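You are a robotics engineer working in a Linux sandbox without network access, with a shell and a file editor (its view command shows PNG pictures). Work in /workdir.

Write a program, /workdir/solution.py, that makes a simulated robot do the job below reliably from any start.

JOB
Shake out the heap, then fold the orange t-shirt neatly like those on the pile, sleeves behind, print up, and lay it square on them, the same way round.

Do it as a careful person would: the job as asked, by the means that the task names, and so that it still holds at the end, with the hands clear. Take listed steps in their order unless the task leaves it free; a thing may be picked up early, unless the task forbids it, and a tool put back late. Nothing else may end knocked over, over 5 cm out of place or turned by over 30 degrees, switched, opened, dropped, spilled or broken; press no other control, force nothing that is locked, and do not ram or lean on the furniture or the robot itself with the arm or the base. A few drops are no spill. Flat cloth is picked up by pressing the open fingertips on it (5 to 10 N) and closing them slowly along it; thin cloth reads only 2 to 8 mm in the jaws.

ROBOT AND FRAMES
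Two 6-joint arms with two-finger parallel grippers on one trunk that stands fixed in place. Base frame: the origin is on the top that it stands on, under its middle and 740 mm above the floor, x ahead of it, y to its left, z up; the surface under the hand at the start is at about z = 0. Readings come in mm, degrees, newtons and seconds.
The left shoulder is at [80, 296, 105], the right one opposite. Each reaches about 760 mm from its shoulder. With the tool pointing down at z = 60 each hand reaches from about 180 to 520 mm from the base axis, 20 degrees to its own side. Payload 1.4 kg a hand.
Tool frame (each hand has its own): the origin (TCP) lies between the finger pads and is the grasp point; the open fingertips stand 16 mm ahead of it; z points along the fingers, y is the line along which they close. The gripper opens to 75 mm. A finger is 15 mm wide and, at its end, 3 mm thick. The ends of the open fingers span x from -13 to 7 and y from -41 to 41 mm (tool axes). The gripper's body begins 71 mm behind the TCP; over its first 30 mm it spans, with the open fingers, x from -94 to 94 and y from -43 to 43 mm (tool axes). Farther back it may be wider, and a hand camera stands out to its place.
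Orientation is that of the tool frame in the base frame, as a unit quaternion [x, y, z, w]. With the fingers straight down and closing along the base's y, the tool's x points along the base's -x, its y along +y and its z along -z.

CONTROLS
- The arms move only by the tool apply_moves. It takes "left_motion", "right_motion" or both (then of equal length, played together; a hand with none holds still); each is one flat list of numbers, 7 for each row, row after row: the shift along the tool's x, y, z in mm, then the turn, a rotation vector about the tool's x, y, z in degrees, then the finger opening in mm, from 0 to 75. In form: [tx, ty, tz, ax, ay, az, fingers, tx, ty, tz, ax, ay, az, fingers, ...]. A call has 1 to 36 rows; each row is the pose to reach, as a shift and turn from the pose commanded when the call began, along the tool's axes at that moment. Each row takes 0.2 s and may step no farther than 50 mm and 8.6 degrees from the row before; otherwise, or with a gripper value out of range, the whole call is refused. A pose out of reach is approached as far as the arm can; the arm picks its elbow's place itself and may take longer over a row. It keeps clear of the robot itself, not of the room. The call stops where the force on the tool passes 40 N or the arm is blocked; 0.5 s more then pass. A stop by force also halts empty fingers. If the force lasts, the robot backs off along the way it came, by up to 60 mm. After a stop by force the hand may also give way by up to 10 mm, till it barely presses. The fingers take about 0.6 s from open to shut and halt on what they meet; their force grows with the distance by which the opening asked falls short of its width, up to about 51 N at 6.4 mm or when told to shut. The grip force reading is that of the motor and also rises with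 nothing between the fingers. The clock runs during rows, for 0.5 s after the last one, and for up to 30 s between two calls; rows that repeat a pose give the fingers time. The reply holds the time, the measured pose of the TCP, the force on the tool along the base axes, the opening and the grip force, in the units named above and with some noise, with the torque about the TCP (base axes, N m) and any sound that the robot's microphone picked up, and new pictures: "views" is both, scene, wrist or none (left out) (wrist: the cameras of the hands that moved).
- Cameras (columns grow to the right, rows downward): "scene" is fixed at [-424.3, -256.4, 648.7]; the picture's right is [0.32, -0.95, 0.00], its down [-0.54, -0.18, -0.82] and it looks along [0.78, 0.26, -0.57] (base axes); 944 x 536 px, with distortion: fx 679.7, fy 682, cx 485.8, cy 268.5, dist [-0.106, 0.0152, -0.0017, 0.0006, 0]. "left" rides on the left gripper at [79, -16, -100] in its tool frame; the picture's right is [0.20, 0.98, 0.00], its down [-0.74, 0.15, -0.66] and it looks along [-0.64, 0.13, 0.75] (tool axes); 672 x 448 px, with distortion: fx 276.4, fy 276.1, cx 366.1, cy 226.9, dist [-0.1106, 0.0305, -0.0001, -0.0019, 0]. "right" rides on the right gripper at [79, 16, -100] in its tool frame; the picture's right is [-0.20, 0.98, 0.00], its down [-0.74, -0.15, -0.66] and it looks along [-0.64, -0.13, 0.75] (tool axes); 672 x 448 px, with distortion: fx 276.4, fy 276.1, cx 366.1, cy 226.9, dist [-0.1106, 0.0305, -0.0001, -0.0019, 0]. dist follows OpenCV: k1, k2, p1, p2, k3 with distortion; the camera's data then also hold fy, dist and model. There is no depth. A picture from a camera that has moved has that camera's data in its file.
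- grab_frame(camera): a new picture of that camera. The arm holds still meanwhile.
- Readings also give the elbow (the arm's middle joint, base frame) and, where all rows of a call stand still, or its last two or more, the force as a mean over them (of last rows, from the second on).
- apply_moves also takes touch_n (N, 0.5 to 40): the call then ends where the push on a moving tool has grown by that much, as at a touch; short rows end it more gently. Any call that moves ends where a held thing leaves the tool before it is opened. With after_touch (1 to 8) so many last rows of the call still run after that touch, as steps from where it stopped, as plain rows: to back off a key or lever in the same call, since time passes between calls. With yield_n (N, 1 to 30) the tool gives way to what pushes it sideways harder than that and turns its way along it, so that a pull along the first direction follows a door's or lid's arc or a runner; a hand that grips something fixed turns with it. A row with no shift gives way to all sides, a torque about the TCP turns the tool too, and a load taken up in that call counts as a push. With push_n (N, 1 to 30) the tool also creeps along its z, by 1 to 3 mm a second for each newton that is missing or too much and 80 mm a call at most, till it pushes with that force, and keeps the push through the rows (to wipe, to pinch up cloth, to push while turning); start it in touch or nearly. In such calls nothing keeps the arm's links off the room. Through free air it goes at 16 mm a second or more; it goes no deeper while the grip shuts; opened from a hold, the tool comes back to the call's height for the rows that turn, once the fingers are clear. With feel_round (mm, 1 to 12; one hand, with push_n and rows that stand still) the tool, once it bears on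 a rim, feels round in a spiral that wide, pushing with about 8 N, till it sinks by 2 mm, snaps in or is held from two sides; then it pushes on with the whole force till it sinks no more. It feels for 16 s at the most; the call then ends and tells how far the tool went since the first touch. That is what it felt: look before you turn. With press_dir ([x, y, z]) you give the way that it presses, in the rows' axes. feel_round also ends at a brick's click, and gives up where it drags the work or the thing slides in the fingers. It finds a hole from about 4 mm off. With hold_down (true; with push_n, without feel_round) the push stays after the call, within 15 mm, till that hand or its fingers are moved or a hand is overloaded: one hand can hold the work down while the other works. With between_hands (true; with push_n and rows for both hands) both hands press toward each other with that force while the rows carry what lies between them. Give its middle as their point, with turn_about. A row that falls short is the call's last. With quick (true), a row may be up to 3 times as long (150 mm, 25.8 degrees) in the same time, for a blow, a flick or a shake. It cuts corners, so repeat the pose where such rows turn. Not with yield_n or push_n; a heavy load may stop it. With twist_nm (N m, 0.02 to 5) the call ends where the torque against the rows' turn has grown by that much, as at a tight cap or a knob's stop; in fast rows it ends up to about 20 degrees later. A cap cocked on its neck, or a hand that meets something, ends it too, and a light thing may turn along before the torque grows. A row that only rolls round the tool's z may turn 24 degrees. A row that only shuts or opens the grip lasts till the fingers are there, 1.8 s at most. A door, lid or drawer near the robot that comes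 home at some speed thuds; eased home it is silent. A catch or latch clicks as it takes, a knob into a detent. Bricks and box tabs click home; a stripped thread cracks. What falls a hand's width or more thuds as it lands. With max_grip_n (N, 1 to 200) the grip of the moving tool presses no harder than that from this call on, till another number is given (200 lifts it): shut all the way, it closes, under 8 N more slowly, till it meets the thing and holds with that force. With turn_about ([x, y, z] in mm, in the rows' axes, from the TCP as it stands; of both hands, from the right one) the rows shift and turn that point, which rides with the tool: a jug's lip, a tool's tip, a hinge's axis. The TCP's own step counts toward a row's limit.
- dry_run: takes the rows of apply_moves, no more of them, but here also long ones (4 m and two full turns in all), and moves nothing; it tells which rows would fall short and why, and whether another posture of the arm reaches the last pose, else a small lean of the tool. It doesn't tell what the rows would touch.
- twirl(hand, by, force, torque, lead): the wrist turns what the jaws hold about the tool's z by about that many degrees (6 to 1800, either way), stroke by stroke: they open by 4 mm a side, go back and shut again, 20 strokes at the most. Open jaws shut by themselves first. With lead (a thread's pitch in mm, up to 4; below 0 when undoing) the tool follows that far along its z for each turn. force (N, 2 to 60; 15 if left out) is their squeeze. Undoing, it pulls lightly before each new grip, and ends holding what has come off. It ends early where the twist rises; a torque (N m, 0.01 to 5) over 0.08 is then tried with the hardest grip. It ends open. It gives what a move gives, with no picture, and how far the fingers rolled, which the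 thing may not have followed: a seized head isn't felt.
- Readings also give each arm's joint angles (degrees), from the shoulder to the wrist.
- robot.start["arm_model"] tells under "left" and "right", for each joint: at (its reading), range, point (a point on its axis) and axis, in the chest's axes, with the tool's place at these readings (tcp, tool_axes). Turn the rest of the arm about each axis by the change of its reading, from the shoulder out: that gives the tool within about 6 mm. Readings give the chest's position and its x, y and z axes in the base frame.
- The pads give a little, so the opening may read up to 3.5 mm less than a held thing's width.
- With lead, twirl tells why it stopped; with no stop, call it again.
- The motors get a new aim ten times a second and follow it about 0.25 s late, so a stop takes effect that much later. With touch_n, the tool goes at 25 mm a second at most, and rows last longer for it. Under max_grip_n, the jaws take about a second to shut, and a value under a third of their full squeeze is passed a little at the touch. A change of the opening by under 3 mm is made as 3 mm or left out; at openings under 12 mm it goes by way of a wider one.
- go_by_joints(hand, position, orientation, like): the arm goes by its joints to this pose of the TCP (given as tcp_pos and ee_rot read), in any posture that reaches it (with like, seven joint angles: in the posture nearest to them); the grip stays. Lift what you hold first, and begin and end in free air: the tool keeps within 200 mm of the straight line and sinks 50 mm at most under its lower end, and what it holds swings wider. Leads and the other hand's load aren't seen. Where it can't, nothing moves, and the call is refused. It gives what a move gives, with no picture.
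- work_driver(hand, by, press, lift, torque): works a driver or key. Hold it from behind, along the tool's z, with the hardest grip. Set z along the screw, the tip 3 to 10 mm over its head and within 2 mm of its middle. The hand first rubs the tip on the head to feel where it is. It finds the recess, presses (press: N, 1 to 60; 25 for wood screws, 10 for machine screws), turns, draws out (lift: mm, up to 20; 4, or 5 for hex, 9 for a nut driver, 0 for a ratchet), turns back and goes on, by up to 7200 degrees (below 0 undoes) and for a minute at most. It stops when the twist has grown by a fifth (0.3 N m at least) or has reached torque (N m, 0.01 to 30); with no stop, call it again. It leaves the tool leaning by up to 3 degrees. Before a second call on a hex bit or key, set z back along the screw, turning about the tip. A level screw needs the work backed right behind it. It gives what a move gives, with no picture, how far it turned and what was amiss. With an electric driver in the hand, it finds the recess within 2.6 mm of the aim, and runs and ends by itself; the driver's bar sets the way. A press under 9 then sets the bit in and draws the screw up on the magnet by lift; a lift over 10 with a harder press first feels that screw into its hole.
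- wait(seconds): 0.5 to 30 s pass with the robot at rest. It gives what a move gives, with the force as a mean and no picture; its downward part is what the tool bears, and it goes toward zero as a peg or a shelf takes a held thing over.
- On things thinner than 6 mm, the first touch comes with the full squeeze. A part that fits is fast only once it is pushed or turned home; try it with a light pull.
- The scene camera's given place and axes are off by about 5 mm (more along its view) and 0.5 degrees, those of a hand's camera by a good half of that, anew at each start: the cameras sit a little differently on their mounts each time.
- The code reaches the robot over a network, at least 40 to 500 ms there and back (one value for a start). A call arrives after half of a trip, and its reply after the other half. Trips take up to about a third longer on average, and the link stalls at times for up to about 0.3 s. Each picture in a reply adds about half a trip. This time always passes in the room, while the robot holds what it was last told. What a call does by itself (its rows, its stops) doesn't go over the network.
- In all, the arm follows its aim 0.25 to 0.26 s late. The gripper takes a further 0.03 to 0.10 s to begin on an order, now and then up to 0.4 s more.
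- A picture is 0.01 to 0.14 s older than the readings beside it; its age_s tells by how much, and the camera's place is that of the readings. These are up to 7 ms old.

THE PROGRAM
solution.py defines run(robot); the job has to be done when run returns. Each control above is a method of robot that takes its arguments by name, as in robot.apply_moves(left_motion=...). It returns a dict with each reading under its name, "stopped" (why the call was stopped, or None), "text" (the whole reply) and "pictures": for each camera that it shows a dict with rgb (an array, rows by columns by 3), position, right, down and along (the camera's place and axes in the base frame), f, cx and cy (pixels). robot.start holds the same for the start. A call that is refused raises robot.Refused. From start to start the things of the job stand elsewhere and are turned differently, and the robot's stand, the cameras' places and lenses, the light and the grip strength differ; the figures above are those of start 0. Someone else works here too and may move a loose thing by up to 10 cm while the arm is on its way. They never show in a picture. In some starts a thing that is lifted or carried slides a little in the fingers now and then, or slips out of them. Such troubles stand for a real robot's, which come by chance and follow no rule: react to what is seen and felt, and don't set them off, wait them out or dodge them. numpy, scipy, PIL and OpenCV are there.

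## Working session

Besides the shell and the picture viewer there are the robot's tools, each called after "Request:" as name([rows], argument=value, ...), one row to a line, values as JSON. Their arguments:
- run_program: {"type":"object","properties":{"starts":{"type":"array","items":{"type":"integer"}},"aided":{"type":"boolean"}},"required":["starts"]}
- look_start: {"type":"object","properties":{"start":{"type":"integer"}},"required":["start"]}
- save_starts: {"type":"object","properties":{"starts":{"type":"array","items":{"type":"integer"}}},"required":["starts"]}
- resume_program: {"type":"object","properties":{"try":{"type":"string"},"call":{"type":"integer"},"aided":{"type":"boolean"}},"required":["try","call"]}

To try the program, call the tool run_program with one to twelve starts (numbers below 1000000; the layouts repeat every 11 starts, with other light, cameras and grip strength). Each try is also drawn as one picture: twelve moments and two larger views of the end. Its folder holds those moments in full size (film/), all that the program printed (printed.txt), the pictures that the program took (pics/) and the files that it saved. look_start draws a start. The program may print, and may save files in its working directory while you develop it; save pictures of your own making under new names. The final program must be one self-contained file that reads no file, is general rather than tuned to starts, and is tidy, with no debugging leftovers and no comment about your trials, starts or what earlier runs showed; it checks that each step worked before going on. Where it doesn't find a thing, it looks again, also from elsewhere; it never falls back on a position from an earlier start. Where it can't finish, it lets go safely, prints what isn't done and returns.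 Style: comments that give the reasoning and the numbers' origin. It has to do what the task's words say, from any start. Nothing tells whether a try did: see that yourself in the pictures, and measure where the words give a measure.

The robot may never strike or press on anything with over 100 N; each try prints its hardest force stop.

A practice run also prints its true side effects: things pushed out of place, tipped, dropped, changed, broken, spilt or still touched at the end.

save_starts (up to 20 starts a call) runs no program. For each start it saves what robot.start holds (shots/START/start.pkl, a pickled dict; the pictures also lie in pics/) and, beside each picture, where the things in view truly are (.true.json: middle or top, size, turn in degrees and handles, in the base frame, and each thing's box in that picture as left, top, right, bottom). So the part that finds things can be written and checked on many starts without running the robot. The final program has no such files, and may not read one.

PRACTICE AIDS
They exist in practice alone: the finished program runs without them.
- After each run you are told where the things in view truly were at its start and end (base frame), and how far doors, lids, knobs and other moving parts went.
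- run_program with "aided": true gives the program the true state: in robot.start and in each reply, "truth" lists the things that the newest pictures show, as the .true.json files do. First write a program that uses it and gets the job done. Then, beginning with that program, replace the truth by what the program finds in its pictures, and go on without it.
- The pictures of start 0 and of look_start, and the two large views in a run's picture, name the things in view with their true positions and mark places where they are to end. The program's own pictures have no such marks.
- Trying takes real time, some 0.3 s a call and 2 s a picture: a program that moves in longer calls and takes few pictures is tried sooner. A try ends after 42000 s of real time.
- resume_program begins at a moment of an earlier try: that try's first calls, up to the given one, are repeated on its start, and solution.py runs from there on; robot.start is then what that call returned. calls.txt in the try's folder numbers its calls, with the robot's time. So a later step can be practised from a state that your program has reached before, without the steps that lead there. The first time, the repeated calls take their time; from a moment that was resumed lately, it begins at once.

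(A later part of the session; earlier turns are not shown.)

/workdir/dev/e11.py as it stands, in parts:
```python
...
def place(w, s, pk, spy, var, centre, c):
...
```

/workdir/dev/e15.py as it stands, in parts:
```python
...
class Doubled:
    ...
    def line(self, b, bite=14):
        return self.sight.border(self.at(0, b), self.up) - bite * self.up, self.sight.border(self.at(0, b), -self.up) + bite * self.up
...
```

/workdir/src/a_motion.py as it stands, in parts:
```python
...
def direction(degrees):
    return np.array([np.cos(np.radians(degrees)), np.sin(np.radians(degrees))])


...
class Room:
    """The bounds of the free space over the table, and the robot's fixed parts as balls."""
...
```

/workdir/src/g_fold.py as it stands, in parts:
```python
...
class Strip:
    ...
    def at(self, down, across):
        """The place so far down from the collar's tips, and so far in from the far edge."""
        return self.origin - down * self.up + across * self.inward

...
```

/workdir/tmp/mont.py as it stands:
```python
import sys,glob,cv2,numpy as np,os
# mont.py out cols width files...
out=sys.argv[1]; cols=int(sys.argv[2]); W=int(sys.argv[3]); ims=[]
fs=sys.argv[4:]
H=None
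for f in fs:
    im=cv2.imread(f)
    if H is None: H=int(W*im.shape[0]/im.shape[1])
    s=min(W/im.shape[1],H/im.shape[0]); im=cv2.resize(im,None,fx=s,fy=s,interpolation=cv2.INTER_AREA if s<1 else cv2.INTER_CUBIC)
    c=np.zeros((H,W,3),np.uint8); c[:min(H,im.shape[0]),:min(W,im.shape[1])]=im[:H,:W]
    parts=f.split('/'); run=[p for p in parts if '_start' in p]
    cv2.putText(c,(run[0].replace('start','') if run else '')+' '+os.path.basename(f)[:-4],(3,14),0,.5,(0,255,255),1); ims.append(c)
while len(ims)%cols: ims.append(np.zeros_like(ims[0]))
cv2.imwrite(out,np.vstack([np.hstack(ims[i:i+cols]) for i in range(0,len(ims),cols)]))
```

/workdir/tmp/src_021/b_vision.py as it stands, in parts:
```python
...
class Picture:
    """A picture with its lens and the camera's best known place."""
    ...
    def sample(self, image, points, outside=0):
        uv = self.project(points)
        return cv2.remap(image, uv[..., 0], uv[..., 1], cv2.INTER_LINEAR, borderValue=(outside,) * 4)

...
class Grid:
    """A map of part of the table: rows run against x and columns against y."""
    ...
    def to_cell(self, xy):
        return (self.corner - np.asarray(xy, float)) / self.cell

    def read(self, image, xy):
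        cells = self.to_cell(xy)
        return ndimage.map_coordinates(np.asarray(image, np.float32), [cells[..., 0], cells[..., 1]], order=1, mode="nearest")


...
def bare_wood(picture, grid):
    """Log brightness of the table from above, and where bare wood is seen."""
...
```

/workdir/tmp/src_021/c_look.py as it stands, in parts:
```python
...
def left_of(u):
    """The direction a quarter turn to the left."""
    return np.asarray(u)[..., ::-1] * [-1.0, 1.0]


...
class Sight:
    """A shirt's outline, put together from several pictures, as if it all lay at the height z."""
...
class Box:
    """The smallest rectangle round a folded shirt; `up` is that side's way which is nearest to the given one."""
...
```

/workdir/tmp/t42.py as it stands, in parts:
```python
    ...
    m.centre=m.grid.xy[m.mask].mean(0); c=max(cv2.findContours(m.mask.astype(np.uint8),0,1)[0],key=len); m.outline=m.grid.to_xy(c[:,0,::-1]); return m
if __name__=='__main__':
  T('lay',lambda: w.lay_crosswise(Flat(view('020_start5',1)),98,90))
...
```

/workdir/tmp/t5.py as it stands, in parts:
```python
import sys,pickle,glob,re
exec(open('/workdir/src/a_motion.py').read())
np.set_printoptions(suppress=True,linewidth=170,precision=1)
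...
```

View /workdir/tmp/m.jpg

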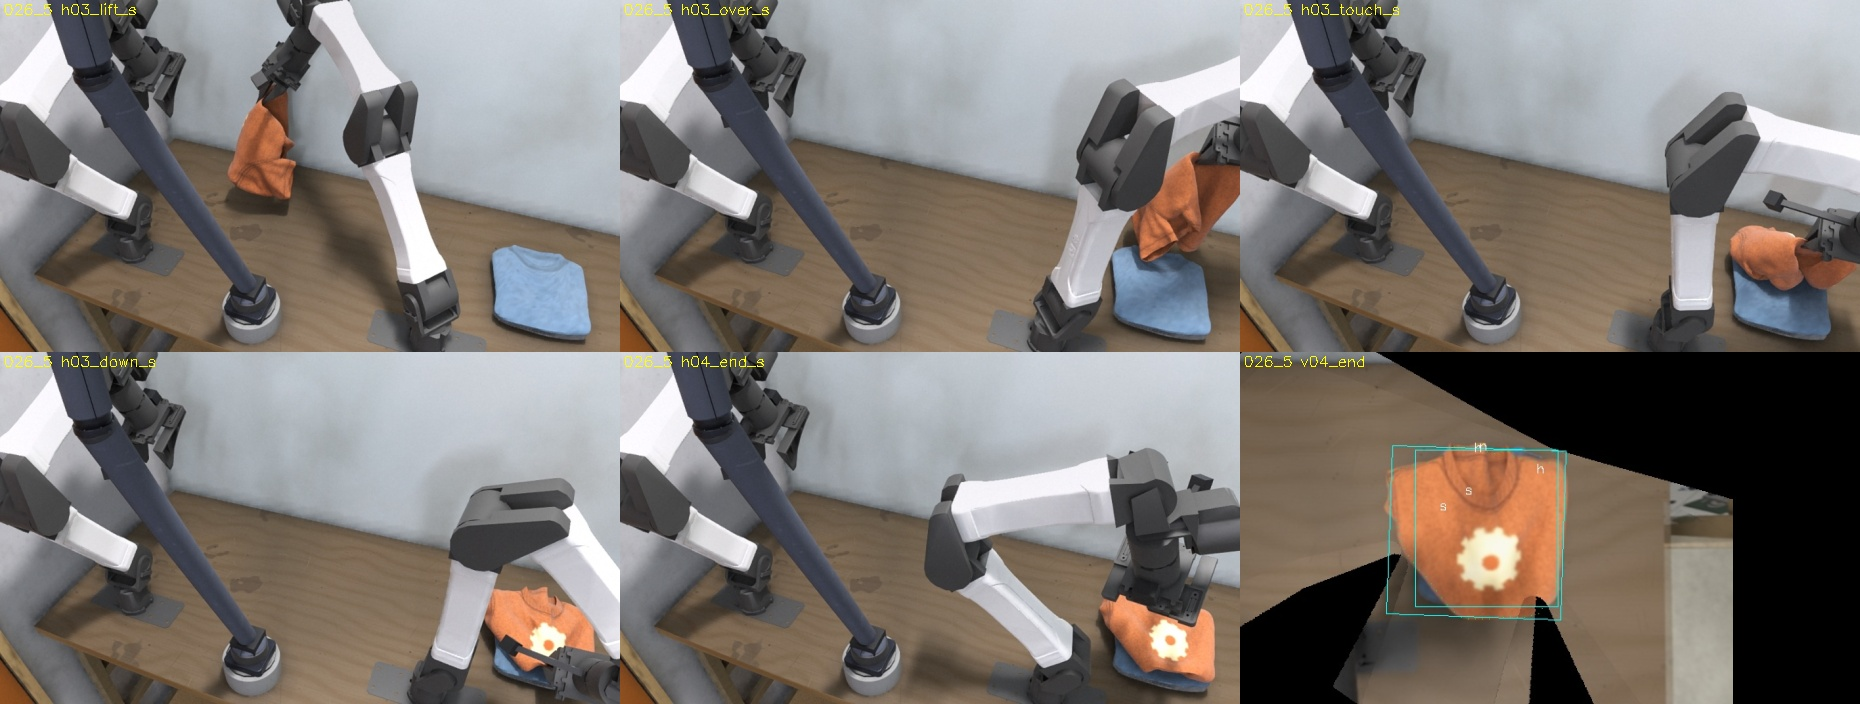

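```bash
cd /workdir; ls runs/018_start1 runs/018_start1/pics | head -60; cat > tmp/t50.py <<'EOF'
import sys, pickle, os
os.chdir('/workdir/tmp')
src = ''.join(open('/workdir/src/' + f).read() for f in sorted(os.listdir('/workdir/src')) if f.endswith('.py'))
exec(src)
def load(path):
    out = []
    for d in pickle.load(open(path, 'rb')):
        p = Picture.__new__(Picture); p.__dict__.update(d); p.rgb = cv2.imdecode(d['rgb'], -1); p.free = cv2.imdecode(d['free'], -1); out.append(p)
    return out
def mosaic(pics, grid, z=0):
    pts = grid.at(z); acc = 0; ws = 1e-6
    for p in pics:
        w = (p.sample(p.free, pts) > 0) * (p.place[2] / np.linalg.norm(pts - p.place, axis=-1)) ** 12
        acc = acc + w[..., None] * p.sample(p.rgb, pts); ws = ws + w
    return np.ascontiguousarray((acc / ws[..., None]).astype(np.uint8)[..., ::-1])
if __name__ == '__main__':
    ims = []
    for s in sys.argv[1:]:
        pics = load('/workdir/runs/018_start%s/calib.pkl' % s); g = Grid((-150, 600), (-900, 900), 2.0)
        im = mosaic(pics, g)
        for y in range(-800, 801, 100): cv2.putText(im, str(y), (int(g.to_cell([0, y])[1]) - 12, 12), 0, .35, (0, 255, 255)); cv2.line(im, (int(g.to_cell([0, y])[1]), 14), (int(g.to_cell([0, y])[1]), 24), (0, 255, 255))
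        cv2.putText(im, s, (5, 40), 0, .7, (0, 0, 255), 2); ims.append(im)
    cv2.imwrite('m.jpg', np.vstack([np.hstack(ims[i:i + 2]) for i in range(0, len(ims), 2)]))
EOF
python3 tmp/t50.py 1 9 0 10 6 26
```

```text
runs/018_start1:
calib.pkl
calls.txt
film
film.png
h01_push.jpg
h02_push.jpg
h03_push.jpg
log.txt
pics
printed.txt
solution.py
v01.pkl
v01_pile.jpg
v02.pkl
v02_pile.jpg
v03.pkl
v03_pile.jpg

runs/018_start1/pics:
000_left.json
000_left.png
000_right.json
000_right.png
000_scene.json
000_scene.png
005_left.json
005_left.png
006_right.json
006_right.png
009_left.json
009_left.png
010_right.json
010_right.png
012_left.json
012_left.png
013_right.json
013_right.png
014_scene.json
014_scene.png
018_right.json
018_right.png
021_right.json
021_right.png
026_scene.json
026_scene.png
032_right.json
032_right.png
036_right.json
036_right.png
041_scene.json
041_scene.png
046_right.json
046_right.png
049_right.json
049_right.png
055_scene.json
055_scene.png
067_right.json
067_right.png
```

View /workdir/tmp/m.jpg

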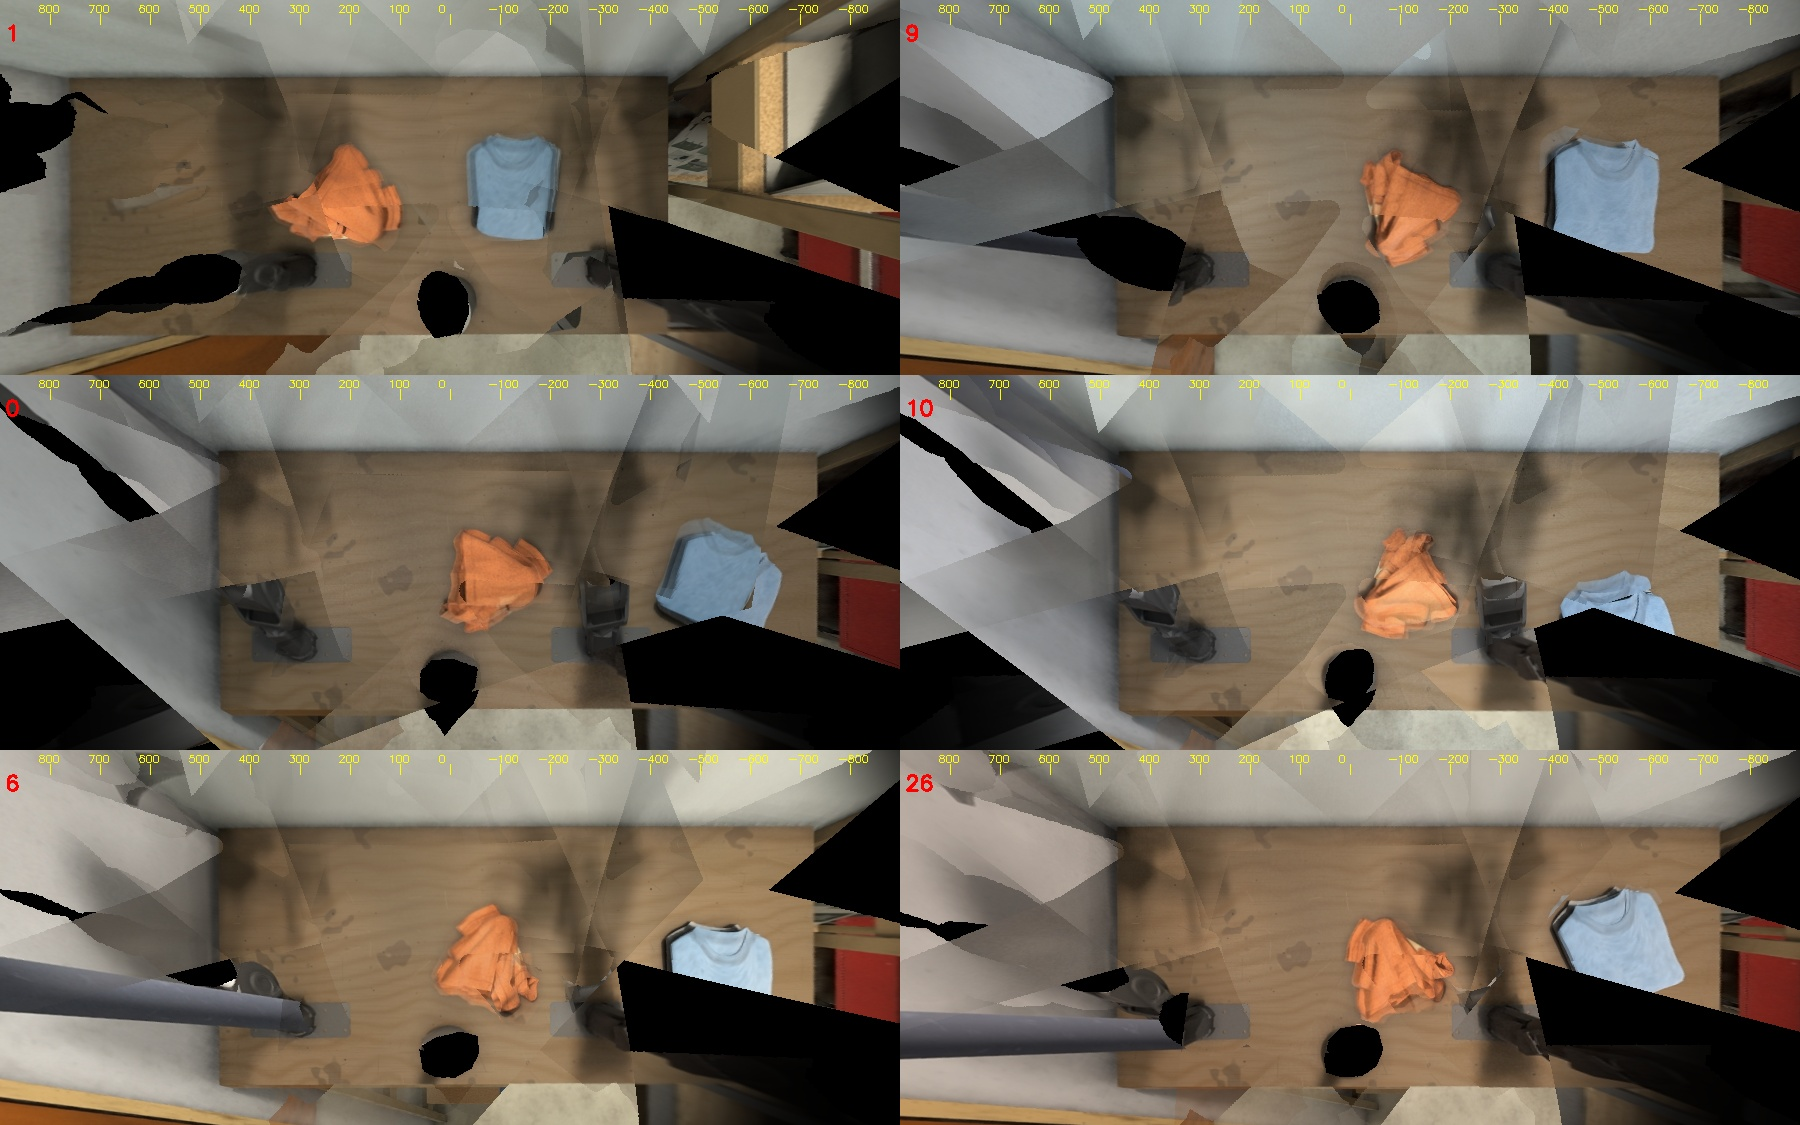

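View /workdir/runs/018_start1/film.png

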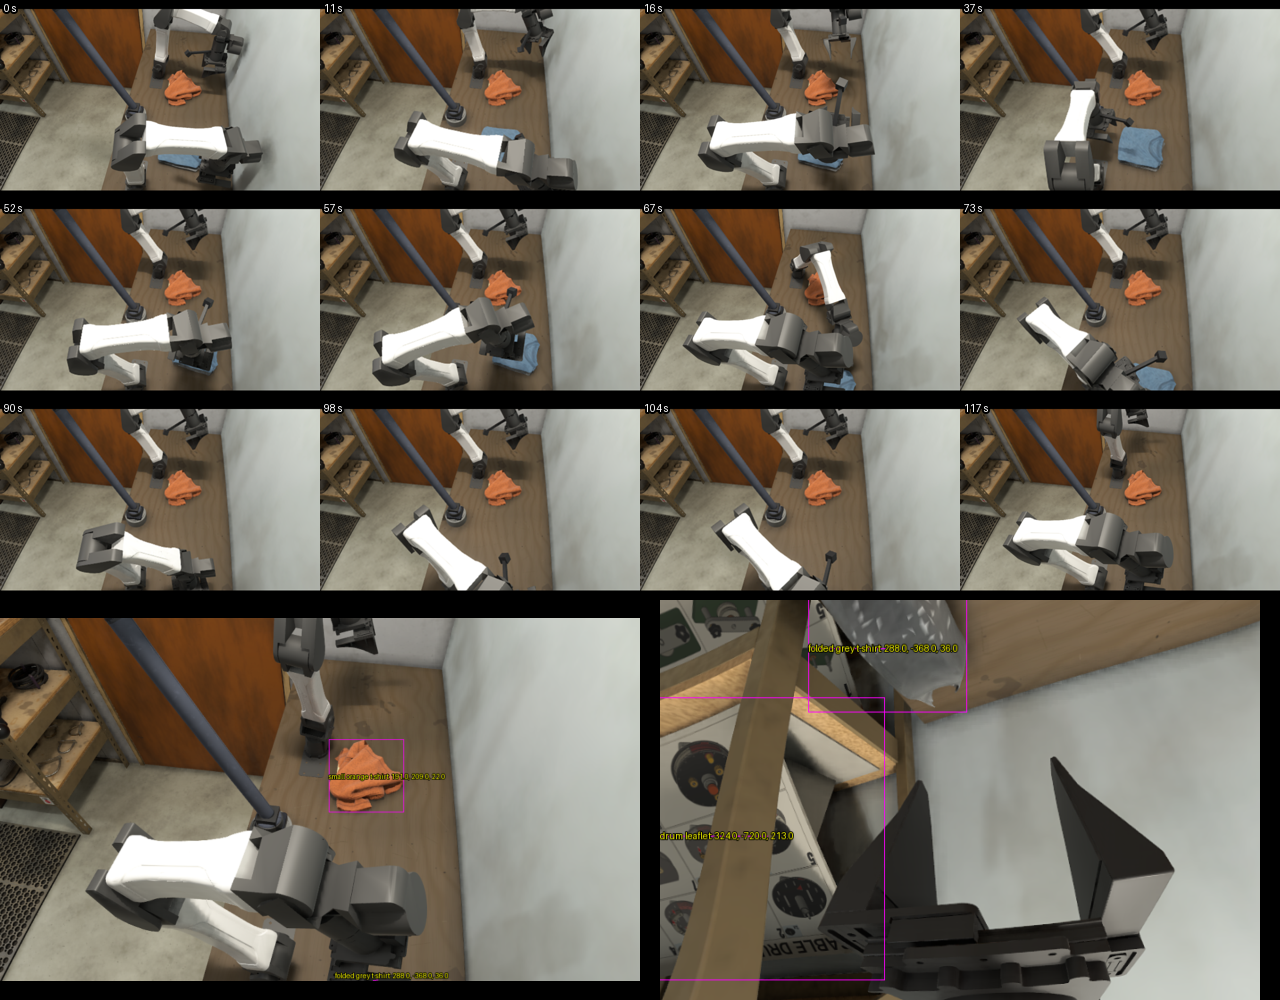

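```bash
cd /workdir; grep -v truth runs/018_start8/log.txt | cut -c1-330 | sed -n 14,48p; echo; grep -v truth runs/018_start10/log.txt | cut -c1-330 | tail -32; echo;  grep -v truth runs/018_start9/log.txt | cut -c1-330 | tail -22
```

```text
  push plan [  0.   70.  -10.3] [ 90. 200.   0.] 2.0 2
  push right 1 expect [ 247.4 -510.1   -7.3]
#19 apply 26 rows t=34.1 wall=88  | l [230. 306. 241.] F[ 1. -1. -0.] o74.9 g0 | r [  56. -507.  121.] F[ 1.  1. -1.] o74.9 g0
#20 apply 6 rows t=36.0 wall=93  | r [  57. -508.   20.] F[-2.  1.  4.] o74.9 g0
#21 apply 8 rows t=38.4 wall=101  | r [ 134. -493.   16.] F[-4.  0.  4.] o74.9 g0
#23 apply 5 rows t=40.3 wall=107  | r [ 120. -487.  114.] F[ 1.  1. -1.] o74.9 g0
#24 apply 23 rows t=45.9 wall=119  | l [230. 306. 241.] F[ 0. -0. -0.] o74.9 g0 | r [ 220. -482.  233.] F[-0. -1.  2.] o74.9 g0
#25 wait 0 rows t=47.1 wall=122 
#27 apply 3 rows t=48.9 wall=127  | l [230. 307. 241.] F[-1.  0. -0.] o74.9 g0 | r [ 174. -469.  238.] F[ 1. -1.  1.] o74.9 g0
#28 wait 0 rows t=50.0 wall=129 
  view 2 pile call 29 area 27624 unseen 3
pile [ 233.4 -515.4] -7 [177.4 164.6] 0.95 [('blue', [240.0, -513.0], -7.0), ('grey', [239.0, -518.0], -9.0)]
  push plan [ 0.  10.  -1.5] [ 90. 210.   0.] 1.8 2
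  push right 0 expect [ 243.3 -516.8   -8.8]
#30 apply 24 rows t=56.6 wall=144  | l [230. 307. 241.] F[ 0.  0. -1.] o74.9 g0 | r [ 111. -492.  120.] F[ 1.  1. -0.] o74.9 g0
#31 apply 6 rows t=58.5 wall=149  | r [ 109. -493.   17.] F[ 0. -1.  0.] o74.9 g0
#32 apply 2 rows t=59.6 wall=151  | r [ 132. -497.   16.] F[-4. -1.  6.] o74.9 g0
#34 apply 5 rows t=61.6 wall=157  | r [ 115. -489.  116.] F[ 1. -0. -2.] o74.9 g0
#35 apply 23 rows t=67.0 wall=168  | l [230. 307. 242.] F[-1. -0.  0.] o74.9 g0 | r [ 215. -488.  233.] F[-0.  0. -0.] o74.9 g0
#36 wait 0 rows t=68.1 wall=172 
#38 apply 3 rows t=69.7 wall=177  | l [230. 307. 242.] F[-0. -1.  0.] o74.9 g0 | r [ 175. -471.  238.] F[ 0. -0.  1.] o74.9 g0
#39 wait 0 rows t=70.8 wall=180 
  view 3 pile call 40 area 27424 unseen 0
pile [ 232.7 -515.1] -7 [176.9 164.1] 0.94 [('blue', [240.0, -513.0], -7.0), ('grey', [239.0, -518.0], -9.0)]
  push plan [ 0.  10.  -2.2] [ 90. 210.   0.] 1.8 2
  push right 0 expect [ 242.6 -516.5   -9. ]
#41 apply 24 rows t=77.1 wall=194  | l [230. 307. 242.] F[ 1. -0.  0.] o74.9 g0 | r [ 110. -493.  119.] F[-0.  0.  0.] o74.9 g0
#42 apply 6 rows t=79.0 wall=199  | r [ 106. -495.   17.] F[ 1. -1.  0.] o74.9 g0
#43 apply 2 rows t=80.2 wall=201 stopped in row 2 (right hand): the force on the tool passed its limit at 40 N (the readings are from after the stop); the commanded pose is now the measured one | r [ 121. -499.   16.] F[ 1. -1. -0.] o74.9 g0
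Traceback (most recent call last):
  File "solution.py", line 1374, in run
    try: experiment(Spy(robot))
         ~~~~~~~~~~^^^^^^^^^^^^
  File "solution.py", line 1387, in experiment
    p = w.slide(home, half, goal, np.array([14., 14, 6]), locate, s.outline[::6]); log('AT WORK', p)

  view 11 pile call 130 area 28620 unseen 2
pile [ 217.3 -543.6] -11 [181.9 166.3] 0.95 [('blue', [223.0, -539.0], -11.0), ('grey', [222.0, -545.0], -12.0)]
  push plan [180.  180.   10.7] [ 0.  40.   8.8] 4.8 17
  push right 109 expect [  38.5 -524.8   -0.7]
#131 apply 25 rows t=259.9 wall=1755  | l [232. 305. 242.] F[ 0. -0. -0.] o75.0 g0 | r [ 330. -556.  124.] F[ 2. -2.  2.] o75.0 g0
#132 apply 6 rows t=261.9 wall=1796  | r [ 331. -557.   24.] F[0. 0. 0.] o75.0 g0
#133 apply 20 rows t=266.8 wall=1905  | r [ 151. -517.   24.] F[ 1. -1.  1.] o75.0 g0
#135 apply 5 rows t=269.0 wall=1955  | r [ 169. -517.  127.] F[-1.  2. -1.] o75.0 g0
#136 apply 30 rows t=276.0 wall=2075  | l [232. 305. 242.] F[-0. -0.  0.] o75.0 g0 | r [  64. -465.  208.] F[-1.  1. -2.] o75.0 g0
#137 wait 0 rows t=277.3 wall=2094 
#139 apply 36 rows t=286.0 wall=2210  | l [232. 305. 242.] F[ 0. -1.  0.] o75.0 g0 | r [  46. -470.  206.] F[-0.  0. -1.] o75.0 g0
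#140 wait 0 rows t=287.3 wall=2226 
  view 12 pile call 141 area 27980 unseen 0
pile [  30.7 -526. ] 1 [179.9 164.5] 0.95 [('blue', [36.0, -523.0], 1.0)]
  push plan [ 0. 50. 11.] [90.  10.   2.2] 2.0 2
  push right 0 expect [  80.3 -520.1   12.4]
#142 apply 29 rows t=295.2 wall=2331  | l [232. 305. 242.] F[-1.  1.  1.] o75.0 g0 | r [ -68. -517.  127.] F[ 1.  1. -1.] o75.0 g0
#143 apply 6 rows t=297.2 wall=2354  | r [ -71. -518.   28.] F[ 1. -0.  1.] o75.0 g0
#144 apply 5 rows t=299.1 wall=2378 stopped in row 5 (right hand): the force on the tool passed its limit at 40 N (the readings are from after the stop); the commanded pose is now the measured one | r [ -47. -527.   28.] F[-0.  0.  0.] o75.0 g0
Traceback (most recent call last):
  File "solution.py", line 1374, in run
    try: experiment(Spy(robot))
         ~~~~~~~~~~^^^^^^^^^^^^
  File "solution.py", line 1388, in experiment
    p = w.slide(p, half, home, np.array([9., 9, 5]), locate, s.outline[::6]); log('HOME', p, home)
  File "solution.py", line 1286, in slide
    self.go(*[{h: q[h], "straight": True, "pace": 0.35} for q in path[1:]])
    ~~~~~~~^^^^^^^^^^^^^^^^^^^^^^^^^^^^^^^^^^^^^^^^^^^^^^^^^^^^^^^^^^^^^^^^
  File "solution.py", line 737, in go
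    raise Trouble("a move was cut short: " + why)
<run_path>.Trouble: a move was cut short: stopped in row 5 (right hand): the force on the tool passed its limit at 40 N (the readings are from after the stop); the commanded pose is now the measured one


#83 apply 3 rows t=159.0 wall=445  | l [232. 306. 241.] F[-1. -1.  1.] o74.9 g0 | r [ 132. -494.  257.] F[-1. -0.  1.] o74.9 g0
#84 wait 0 rows t=160.1 wall=447 
  view 7 pile call 85 area 28672 unseen 0
pile [ 201.7 -536.8] -16 [181.9 166.8] 0.95 [('blue', [210.0, -539.0], -16.0)]
  push plan [90.  70.  10.3] None 1.1 1
  push right 83 expect [ 214.9 -468.2   -5.8]
#86 apply 15 rows t=164.9 wall=455  | l [232. 306. 241.] F[-1.  0.  0.] o74.9 g0 | r [ 166. -650.  128.] F[ 0.  1. -0.] o74.9 g0
#87 apply 6 rows t=166.8 wall=459  | r [ 165. -652.   27.] F[-0.  0. -0.] o74.9 g0
#88 apply 12 rows t=170.1 wall=468 stopped in row 12 (right hand): the arm was blocked (hand on something outside); the commanded pose is now the measured one | r [ 194. -578.   35.] F[-0. -1.  0.] o74.9 g0
Traceback (most recent call last):
  File "solution.py", line 1374, in run
    try: experiment(Spy(robot))
         ~~~~~~~~~~^^^^^^^^^^^^
  File "solution.py", line 1388, in experiment
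    p = w.slide(p, half, home, np.array([9., 9, 5]), locate, s.outline[::6]); log('HOME', p, home)
  File "solution.py", line 1286, in slide
    self.go(*[{h: q[h], "straight": True, "pace": 0.35} for q in path[1:]])
    ~~~~~~~^^^^^^^^^^^^^^^^^^^^^^^^^^^^^^^^^^^^^^^^^^^^^^^^^^^^^^^^^^^^^^^^
  File "solution.py", line 737, in go
    raise Trouble("a move was cut short: " + why)
<run_path>.Trouble: a move was cut short: stopped in row 12 (right hand): the arm was blocked (hand on something outside); the commanded pose is now the measured one
```

```bash
cd /workdir; grep -h calib runs/018_*/log.txt | cut -c1-200; ls runs/018_start4/pics | tr '\n' ' '; cat > tmp/t51.py <<'EOF'
import pickle, numpy as np, glob, cv2
for s in range(60):
    try: st = pickle.load(open('/workdir/shots/%d/start.pkl' % s, 'rb'))
    except Exception as e: print(s, 'none'); continue
    out = []
    for c in ('left', 'right', 'scene'):
        im = st['pictures'][c]['rgb']; patch = im[40:200, 150:520].reshape(-1, 3) if c != 'scene' else im[250:400, 300:600].reshape(-1, 3)
        out.append(np.median(patch, 0).astype(int))
    print(s, *out, '  <<<<' if max(o[0] for o in out[:2]) > 190 or min(o[0] for o in out[:2]) < 60 else '')
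EOF
python3 tmp/t51.py
```

```text
calib 872 444.0 460.0 -756.0 {'left': array([0.2, 0.2], dtype=float32), 'right': array([0.2, 0.2], dtype=float32), 'scene': array([0.1, 0.2], dtype=float32)}
calib 656 444.0 760.0 -724.0 {'left': array([0.2, 0.3], dtype=float32), 'right': array([0.2, 0.3], dtype=float32), 'scene': array([0.2, 0.3], dtype=float32)}
calib 1055 444.0 460.0 -770.0 {'left': array([0.2, 0.2], dtype=float32), 'right': array([0.1, 0.2], dtype=float32), 'scene': array([0.2, 0.2], dtype=float32)}
calib 1033 444.0 464.0 -740.0 {'left': array([0.1, 0.1], dtype=float32), 'right': array([0.1, 0.1], dtype=float32), 'scene': array([0.1, 0.2], dtype=float32)}
calib 918 444.0 464.0 -760.0 {'left': array([0.2, 0.3], dtype=float32), 'right': array([0.2, 0.3], dtype=float32), 'scene': array([0.2, 0.3], dtype=float32)}
calib 1127 444.0 464.0 -760.0 {'left': array([0.1, 0.2], dtype=float32), 'right': array([0.2, 0.2], dtype=float32), 'scene': array([0.3, 0.3], dtype=float32)}
calib 263 448.0 464.0 -375.6 {'left': array([0.1, 0.1], dtype=float32), 'right': array([0.1, 0.2], dtype=float32), 'scene': array([0.2, 0.2], dtype=float32)}
calib 1085 444.0 464.0 -760.0 {'left': array([0.1, 0.2], dtype=float32), 'right': array([0.2, 0.2], dtype=float32), 'scene': array([0.2, 0.2], dtype=float32)}
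calib 1109 444.0 464.0 -748.0 {'left': array([0.2, 0.3], dtype=float32), 'right': array([0.2, 0.3], dtype=float32), 'scene': array([0.2, 0.3], dtype=float32)}
calib 983 444.0 464.0 -760.0 {'left': array([0.2, 0.2], dtype=float32), 'right': array([0.2, 0.2], dtype=float32), 'scene': array([0.2, 0.2], dtype=float32)}
calib 885 444.0 464.0 -768.0 {'left': array([0.2, 0.2], dtype=float32), 'right': array([0.2, 0.2], dtype=float32), 'scene': array([0.2, 0.2], dtype=float32)}
calib 709 448.0 472.0 -776.8 {'left': array([0.1, 0.2], dtype=float32), 'right': array([0.2, 0.2], dtype=float32), 'scene': array([0.2, 0.2], dtype=float32)}
000_left.json 000_left.png 000_right.json 000_right.png 000_scene.json 000_scene.png 005_left.json 005_left.png 006_right.json 006_right.png 009_left.json 009_left.png 010_right.json 010_right.png 012_left.json 012_left.png 013_right.json 013_right.png 014_scene.json 014_scene.png 019_right.json 019_right.png 023_right.json 023_right.png 027_left.json 027_left.png 0 [127 108  85] [127 108  84] [98 85 66] 
1 [119  96  69] [115  99  74] [118 100  79] 
2 [146 133 114] [170 157 136] [130 112  93] 
3 [143 127 104] [146 122  94] [128  96  69] 
4 [152 140 121] [254 253 253] [133 113  90]   <<<<
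5 [143 128 104] [132 114  94] [117 100  81] 
6 [137 113  83] [165 137 100] [138 113  84] 
7 [136 116  93] [144 121  94] [149 127 102] 
8 [110  94  73] [131 108  85] [104  87  69] 
9 [125 113  92] [109  93  73] [115  98  76] 
10 [145 124  97] [166 146 117] [124 105  84] 
11 [184 141 105] [151 125  91] [124 104  79] 
12 [139 111  83] [131 113  86] [134 105  77] 
13 [116  98  76] [125 107  84] [116  94  73] 
14 [101  92  76] [121 109  87] [98 88 72] 
15 [140 120  98] [123 104  82] [113  99  81] 
16 [154 131 105] [150 134 110] [181 152 121] 
17 [129 114  92] [150 125  97] [112  94  74] 
18 [112  93  70] [141 115  85] [124  93  67] 
19 [134 114  86] [152 132 103] [114  97  74] 
20 [119 111  93] [122 105  85] [120 105  86] 
21 [126 108  86] [132 111  86] [113  92  70] 
22 [129 109  84] [138 113  84] [138 115  84] 
23 [127 106  75] [167 136 100] [117  93  67] 
24 [144 121  94] [160 142 115] [141 122  94] 
25 [131 122 106] [139 139 123] [115 100  79] 
26 [141 113  84] [151 123  91] [134 105  77] 
27 [148 132 115] [151 138 113] [114 101  81] 
28 [135 115  90] [140 115  89] [105  89  69] 
29 [119 105  83] [127 112  90] [132 113  88] 
30 [132 114  90] [133 118  94] [118 102  80] 
31 [131 114  93] [151 129 104] [125 102  81] 
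32 [155 133 104] [179 149 114] [150 118  87] 
33 [130 105  79] [131 114  90] [109  94  70] 
34 [136 116  88] [160 142 112] [165 142 109] 
35 [141 118  89] [196 162 119] [131 105  76]   <<<<
36 [161 133 104] [186 158 125] [121  97  74] 
37 [151 126  99] [161 140 111] [135 114  91] 
38 [159 145 118] [150 137 112] [139 124 100] 
39 [141 128 102] [158 136 104] [131 109  80] 
40 [136 123 104] [179 161 134] [112  99  82] 
41 [171 153 121] [134 122  98] [145 124  98] 
42 [146 131 105] [133 123 100] [114 100  78] 
43 [128 114  93] [163 136 105] [98 80 61] 
44 [132 114  91] [161 134 102] [123 104  82] 
45 [132 103  76] [138 125  98] [120 102  80] 
46 [113  98  83] [120 104  84] [104  89  74] 
47 [114  95  73] [134 111  81] [107  87  64] 
48 [127 109  86] [146 123  95] [109  90  69] 
49 [120 103  83] [133 115  91] [126 107  87] 
50 [137 110  79] [136 117  86] [116  94  69] 
51 [168 143 109] [161 145 114] [150 125  92] 
52 [116  96  74] [141 113  85] [108  86  65] 
53 [141 120  94] [115 103  83] [117 100  79] 
54 [160 141 121] [144 128 104] [95 82 67] 
55 [139 121  93] [143 112  79] [125  98  70] 
56 [160 140 109] [160 143 110] [152 132 102] 
57 [126 107  81] [138 117  88] [141 112  75] 
58 [118  99  81] [129 106  85] [108  88  71] 
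59 [114  99  78] [134 112  94] [121  99  75] 
```

```bash
cd /workdir; python3 tmp/mont.py tmp/m.jpg 4 470 runs/018_start4/pics/000_right.png runs/018_start4/pics/006_right.png runs/018_start4/pics/010_right.png runs/018_start4/pics/013_right.png runs/018_start4/pics/019_right.png runs/018_start4/pics/023_right.png runs/018_start4/pics/012_left.png runs/018_start4/pics/014_scene.png
```

```text
(no output)
```

View /workdir/tmp/m.jpg

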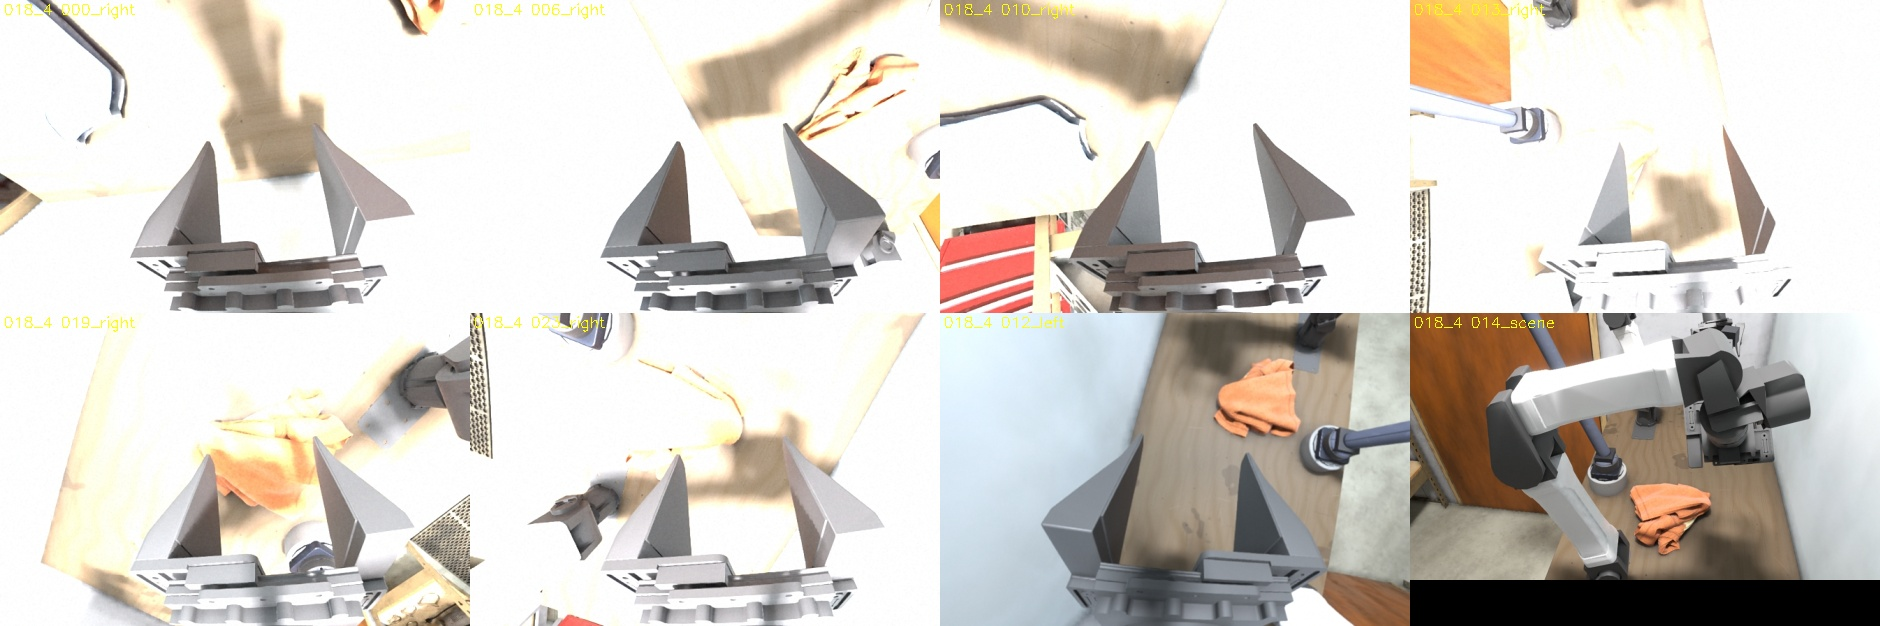

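```bash
cd /workdir; python3 - <<'EOF'
import json,glob
for s in (0,1,5,9):
    f=sorted(glob.glob('shots/%d/pics/*scene.true.json'%s))[0]
    d=json.load(open(f)); 
    for t in (d if isinstance(d,list) else d.get('things',d)):
        if 'shirt' in str(t): print(s,t)
EOF
cat > tmp/t52.py <<'EOF'
exec(open('/workdir/tmp/t50.py').read().split("if __name__")[0])
room = Room(); room.far, room.left, room.right = 444, 460, -740
for f, col, zs, up in (('025_start5/v01', blueness, (20, 26, 32, 38, 44), 0), ('025_start5/v04', blueness, (20, 26, 32, 38, 44), 0), ('025_start5/v05', redness, (4, 10, 16, 22, 28, 34), 40), ('025_start5/v07', redness, (44, 50, 56, 62, 68, 74), 0), ('024_start5/v02', redness, (4, 10, 16, 22, 28, 34), 90), ('024_start5/v01', redness, (4, 10, 16, 22), -90)):
    pics = load('/workdir/runs/%s.pkl' % f); print(f, [np.round(p.place) for p in pics])
    for z in zs:
        s = Sight(pics, room, z, Grid((0, 470), (-740, 460), 1.5), col); b = Box(s, direction(up)); xy = s.outline @ np.array([b.up, left_of(b.up)]).T
        print('  z', z, np.round(b.centre), np.round(b.size), 'full', np.round(np.ptp(xy, axis=0)), '%.2f' % b.fill)
EOF
python3 tmp/t52.py
```

```text
0 {'name': 'small orange t-shirt', 'centre': [188.0, -86.0, 22.0], 'corners': [[133.0, 11.0, 36.0], [89.0, -73.0, 2.0], [211.0, -202.0, 6.0], [287.0, -25.0, 21.0]], 'top_z': 56.0, 'own_corners': [[276.0, -80.0, 2.0], [216.0, -10.0, 10.0], [134.0, 6.0, 15.0], [207.0, -190.0, 1.0]], 'lies_open': 0.23, 'neck': [96.0, -26.0, 7.0], 'box': [430, 333, 606, 453]}
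0 {'name': 'folded blue t-shirt', 'centre': [179.0, -508.0, 30.0], 'size': [180.0, 199.0, 20.0], 'yaw': -112.0, 'tilt': 0, 'foot_top_z': [20.0, 41.0], 'box': [765, 398, 949, 557]}
0 {'name': 'folded grey t-shirt', 'centre': [178.0, -517.0, 10.0], 'size': [180.0, 199.0, 20.0], 'yaw': -115.0, 'tilt': 0, 'foot_top_z': [-2.0, 22.0], 'box': [765, 474, 948, 557]}
1 {'name': 'small orange t-shirt', 'centre': [191.0, 209.0, 22.0], 'corners': [[199.0, 319.0, 36.0], [117.0, 274.0, 2.0], [162.0, 99.0, 7.0], [308.0, 204.0, 21.0]], 'top_z': 56.0, 'own_corners': [[268.0, 165.0, 2.0], [258.0, 256.0, 10.0], [198.0, 315.0, 15.0], [150.0, 111.0, 1.0]], 'lies_open': 0.24, 'neck': [148.0, 309.0, 7.0], 'box': [485, 179, 595, 286]}
1 {'name': 'folded blue t-shirt', 'centre': [228.0, -123.0, 30.0], 'size': [180.0, 199.0, 20.0], 'yaw': -92.0, 'tilt': 0, 'foot_top_z': [20.0, 41.0], 'box': [465, 428, 595, 470]}
1 {'name': 'folded grey t-shirt', 'centre': [233.0, -130.0, 10.0], 'size': [180.0, 199.0, 20.0], 'yaw': -94.0, 'tilt': 0, 'foot_top_z': [-2.0, 22.0], 'box': [468, 445, 594, 480]}
5 {'name': 'small orange t-shirt', 'centre': [169.0, -89.0, 22.0], 'corners': [[263.0, -28.0, 5.0], [91.0, -3.0, 21.0], [85.0, -161.0, 36.0], [261.0, -103.0, 28.0]], 'top_z': 56.0, 'own_corners': [[147.0, -4.0, 2.0], [89.0, -75.0, 10.0], [89.0, -159.0, 15.0], [268.0, -50.0, 1.0]], 'lies_open': 0.24, 'neck': [128.0, -191.0, 7.0], 'box': [416, 331, 581, 458]}
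5 {'name': 'folded blue t-shirt', 'centre': [220.0, -482.0, 30.0], 'size': [180.0, 199.0, 20.0], 'yaw': -88.0, 'tilt': 0, 'foot_top_z': [20.0, 41.0], 'box': [746, 371, 904, 516]}
5 {'name': 'folded grey t-shirt', 'centre': [227.0, -488.0, 10.0], 'size': [180.0, 199.0, 20.0], 'yaw': -90.0, 'tilt': 0, 'foot_top_z': [-2.0, 22.0], 'box': [749, 422, 897, 523]}
9 {'name': 'small orange t-shirt', 'centre': [186.0, -106.0, 22.0], 'corners': [[237.0, -21.0, 2.0], [70.0, -81.0, 6.0], [201.0, -221.0, 21.0], [296.0, -94.0, 36.0]], 'top_z': 56.0, 'own_corners': [[156.0, -189.0, 2.0], [244.0, -162.0, 10.0], [291.0, -94.0, 15.0], [82.0, -82.0, 1.0]], 'lies_open': 0.24, 'neck': [277.0, -45.0, 7.0], 'box': [447, 343, 593, 476]}
9 {'name': 'folded blue t-shirt', 'centre': [219.0, -471.0, 30.0], 'size': [180.0, 199.0, 20.0], 'yaw': -95.0, 'tilt': 0, 'foot_top_z': [20.0, 41.0], 'box': [734, 495, 909, 558]}
9 {'name': 'folded grey t-shirt', 'centre': [223.0, -478.0, 10.0], 'size': [180.0, 199.0, 20.0], 'yaw': -98.0, 'tilt': 0, 'foot_top_z': [-2.0, 22.0]}
025_start5/v01 [array([ 222., -473.,  352.]), array([ 189., -445.,  354.])]
  z 20 [ 213. -486.] [188. 172.] full [193. 174.] 0.95
  z 26 [ 213. -485.] [185. 169.] full [188. 170.] 0.94
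  z 32 [ 213. -485.] [181. 165.] full [185. 166.] 0.94
  z 38 [ 213. -484.] [177. 162.] full [180. 163.] 0.94
  z 44 [ 213. -484.] [173. 158.] full [176. 159.] 0.94
025_start5/v04 [array([ 271., -198.,  342.]), array([ 216., -178.,  355.])]
  z 20 [ 276. -202.] [188. 172.] full [194. 174.] 0.95
  z 26 [ 275. -202.] [185. 169.] full [189. 170.] 0.95
  z 32 [ 275. -201.] [181. 165.] full [186. 167.] 0.95
  z 38 [ 274. -201.] [176. 162.] full [181. 163.] 0.95
  z 44 [ 274. -201.] [172. 158.] full [176. 159.] 0.94
025_start5/v05 [array([231., 144., 438.]), array([ 255., -148.,  442.])]
  z 4 [224. 125.] [189. 196.] full [194. 199.] 0.94
  z 10 [224. 121.] [188. 193.] full [195. 196.] 0.94
  z 16 [224. 119.] [186. 188.] full [193. 192.] 0.95
  z 22 [224. 116.] [185. 182.] full [193. 185.] 0.94
  z 28 [224. 114.] [181. 176.] full [191. 180.] 0.94
  z 34 [224. 112.] [177. 171.] full [187. 174.] 0.94
025_start5/v07 [array([ 263., -198.,  352.]), array([ 232., -154.,  377.])]
  z 44 [ 275. -203.] [192. 201.] full [209. 206.] 0.94
  z 50 [ 275. -203.] [188. 198.] full [205. 203.] 0.93
  z 56 [ 274. -202.] [186. 195.] full [205. 198.] 0.93
  z 62 [ 274. -201.] [182. 191.] full [198. 194.] 0.94
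  z 68 [ 273. -200.] [179. 187.] full [194. 189.] 0.94
  z 74 [ 273. -200.] [175. 183.] full [190. 185.] 0.93
024_start5/v02 [array([232., 143., 436.]), array([ 254., -145.,  444.])]
  z 4 [314. 131.] [193. 189.] full [198. 192.] 0.94
  z 10 [313. 129.] [192. 187.] full [199. 191.] 0.94
  z 16 [312. 128.] [188. 185.] full [196. 189.] 0.94
  z 22 [311. 128.] [184. 182.] full [193. 187.] 0.94
  z 28 [310. 127.] [180. 180.] full [190. 183.] 0.93
  z 34 [309. 126.] [174. 177.] full [185. 180.] 0.93
024_start5/v01 [array([232., 144., 438.]), array([ 254., -146.,  442.])]
  z 4 [305.  -1.] [383. 177.] full [391. 178.] 0.97
  z 10 [304.  -1.] [375. 175.] full [384. 176.] 0.97
  z 16 [303.  -1.] [366. 173.] full [378. 174.] 0.97
  z 22 [303.  -1.] [356. 171.] full [367. 172.] 0.97
```

```bash
cd /workdir; cat > tmp/t53.py <<'EOF'
exec(open('/workdir/tmp/t50.py').read().split("if __name__")[0])
import glob
def measure(pictures):
    grid = Grid((100, 560), (-900, 900), 4.0)
    x, y = grid.xy[:, 0, 0], grid.xy[0, :, 1]
    seen = np.sum([(p.sample(p.free, grid.at(0)) > 0) & (p.sample(p.rgb[..., 0], grid.at(0)) < 248) for p in pictures], 0)
    wood = np.sum([bare_wood(p, grid)[1] for p in pictures], 0)
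    def share(part, axis): return wood[part].sum(axis) / (seen[part].sum(axis) + 1.0)
    sx = share(np.s_[:, np.abs(y) < 400], 1)
    far = x[(x > 330) & (sx < 0.5)].min()
    along = np.max([share((x < far - back) & (x > far - back - 80), 0) for back in (10, 120)], 0)
    ends = y[along < 0.5]
    return far - 2, ends[ends > 300].min() - 2, ends[ends < -300].max() + 2, along, y
ims = []
for f in sorted(glob.glob('/workdir/runs/01[78]_start*/calib.pkl')):
    pics = load(f); far, l, r, along, y = measure(pics)
    inside = (y < l - 8) & (y > r + 8)
    print(f[14:26], far, l, r, 'min inside %.2f' % along[inside].min(), 'beyond right', np.round(along[(y < r) & (y > r - 50)], 1))
EOF
python3 tmp/t53.py
```

```text
017_start0/c 446.0 462.0 -802.0 min inside 0.50 beyond right [0.4 0.4 0.5 0.4 0.3 0.3 0.3 0.8 0.8 0.7 0.7 0.5]
017_start10/ 446.0 462.0 -774.0 min inside 0.57 beyond right [0.4 0.5 0.5 0.4 0.4 0.5 0.4 0.4 0.4 0.4 0.3 0.3]
017_start11/ 446.0 458.0 -842.0 min inside 0.55 beyond right [0.3 0.  0.  0.  0.  0.  0.  0.  0.  0.  0.  0. ]
017_start13/ 446.0 462.0 -794.0 min inside 0.53 beyond right [0.5 0.4 0.5 0.4 0.4 0.3 0.4 0.5 0.6 0.8 0.8 0.8]
017_start15/ 446.0 462.0 -778.0 min inside 0.54 beyond right [0.5 0.5 0.4 0.5 0.5 0.6 0.8 0.8 0.8 0.8 0.7 0.5]
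017_start2/c 446.0 462.0 -858.0 min inside 0.52 beyond right [0. 0. 0. 0. 0. 0. 0. 0. 0. 0.]
017_start3/c 446.0 466.0 -766.0 min inside 0.57 beyond right [0.5 0.5 0.5 0.5 0.4 0.4 0.4 0.3 0.3 0.2 0.2 0.1]
017_start5/c 446.0 466.0 -814.0 min inside 0.65 beyond right [0. 0. 0. 0. 0. 0. 0. 0. 0. 0. 0. 0.]
017_start6/c 446.0 462.0 -774.0 min inside 0.75 beyond right [0.1 0.2 0.1 0.1 0.  0.  0.  0.  0.  0.  0.  0. ]
017_start7/c 446.0 458.0 -806.0 min inside 0.67 beyond right [0. 0. 0. 0. 0. 0. 0. 0. 0. 0. 0. 0.]
017_start8/c 446.0 462.0 -826.0 min inside 0.67 beyond right [0. 0. 0. 0. 0. 0. 0. 0. 0. 0. 0. 0.]
017_start9/c 446.0 466.0 -746.0 min inside 0.75 beyond right [0.5 0.5 0.5 0.6 0.6 0.6 0.7 0.7 0.6 0.6 0.5 0.5]
018_start0/c 446.0 462.0 -802.0 min inside 0.50 beyond right [0.4 0.4 0.5 0.4 0.3 0.3 0.3 0.8 0.8 0.7 0.7 0.5]
018_start1/c 446.0 762.0 -674.0 min inside 0.63 beyond right [0. 0. 0. 0. 0. 0. 0. 0. 0. 0. 0. 0.]
018_start10/ 446.0 462.0 -774.0 min inside 0.57 beyond right [0.4 0.5 0.5 0.4 0.4 0.5 0.4 0.4 0.4 0.4 0.4 0.3]
018_start2/c 446.0 466.0 -858.0 min inside 0.52 beyond right [0. 0. 0. 0. 0. 0. 0. 0. 0. 0.]
018_start26/ 446.0 466.0 -806.0 min inside 0.67 beyond right [0. 0. 0. 0. 0. 0. 0. 0. 0. 0. 0. 0.]
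018_start3/c 446.0 466.0 -758.0 min inside 0.62 beyond right [0.5 0.5 0.8 0.5 0.5 0.5 0.4 0.4 0.4 0.3 0.3 0.2]
018_start4/c 446.0 466.0 -542.0 min inside 0.86 beyond right [0. 0. 0. 0. 0. 0. 0. 0. 0. 0. 0. 0.]
018_start5/c 446.0 466.0 -814.0 min inside 0.65 beyond right [0. 0. 0. 0. 0. 0. 0. 0. 0. 0. 0. 0.]
018_start6/c 446.0 462.0 -774.0 min inside 0.75 beyond right [0.1 0.2 0.1 0.1 0.  0.  0.  0.  0.  0.  0.  0. ]
018_start7/c 446.0 462.0 -806.0 min inside 0.67 beyond right [0. 0. 0. 0. 0. 0. 0. 0. 0. 0. 0. 0.]
018_start8/c 446.0 462.0 -826.0 min inside 0.74 beyond right [0. 0. 0. 0. 0. 0. 0. 0. 0. 0. 0. 0.]
018_start9/c 446.0 466.0 -750.0 min inside 0.75 beyond right [0.4 0.4 0.5 0.5 0.6 0.6 0.7 0.7 0.7 0.6 0.5 0.5]
```

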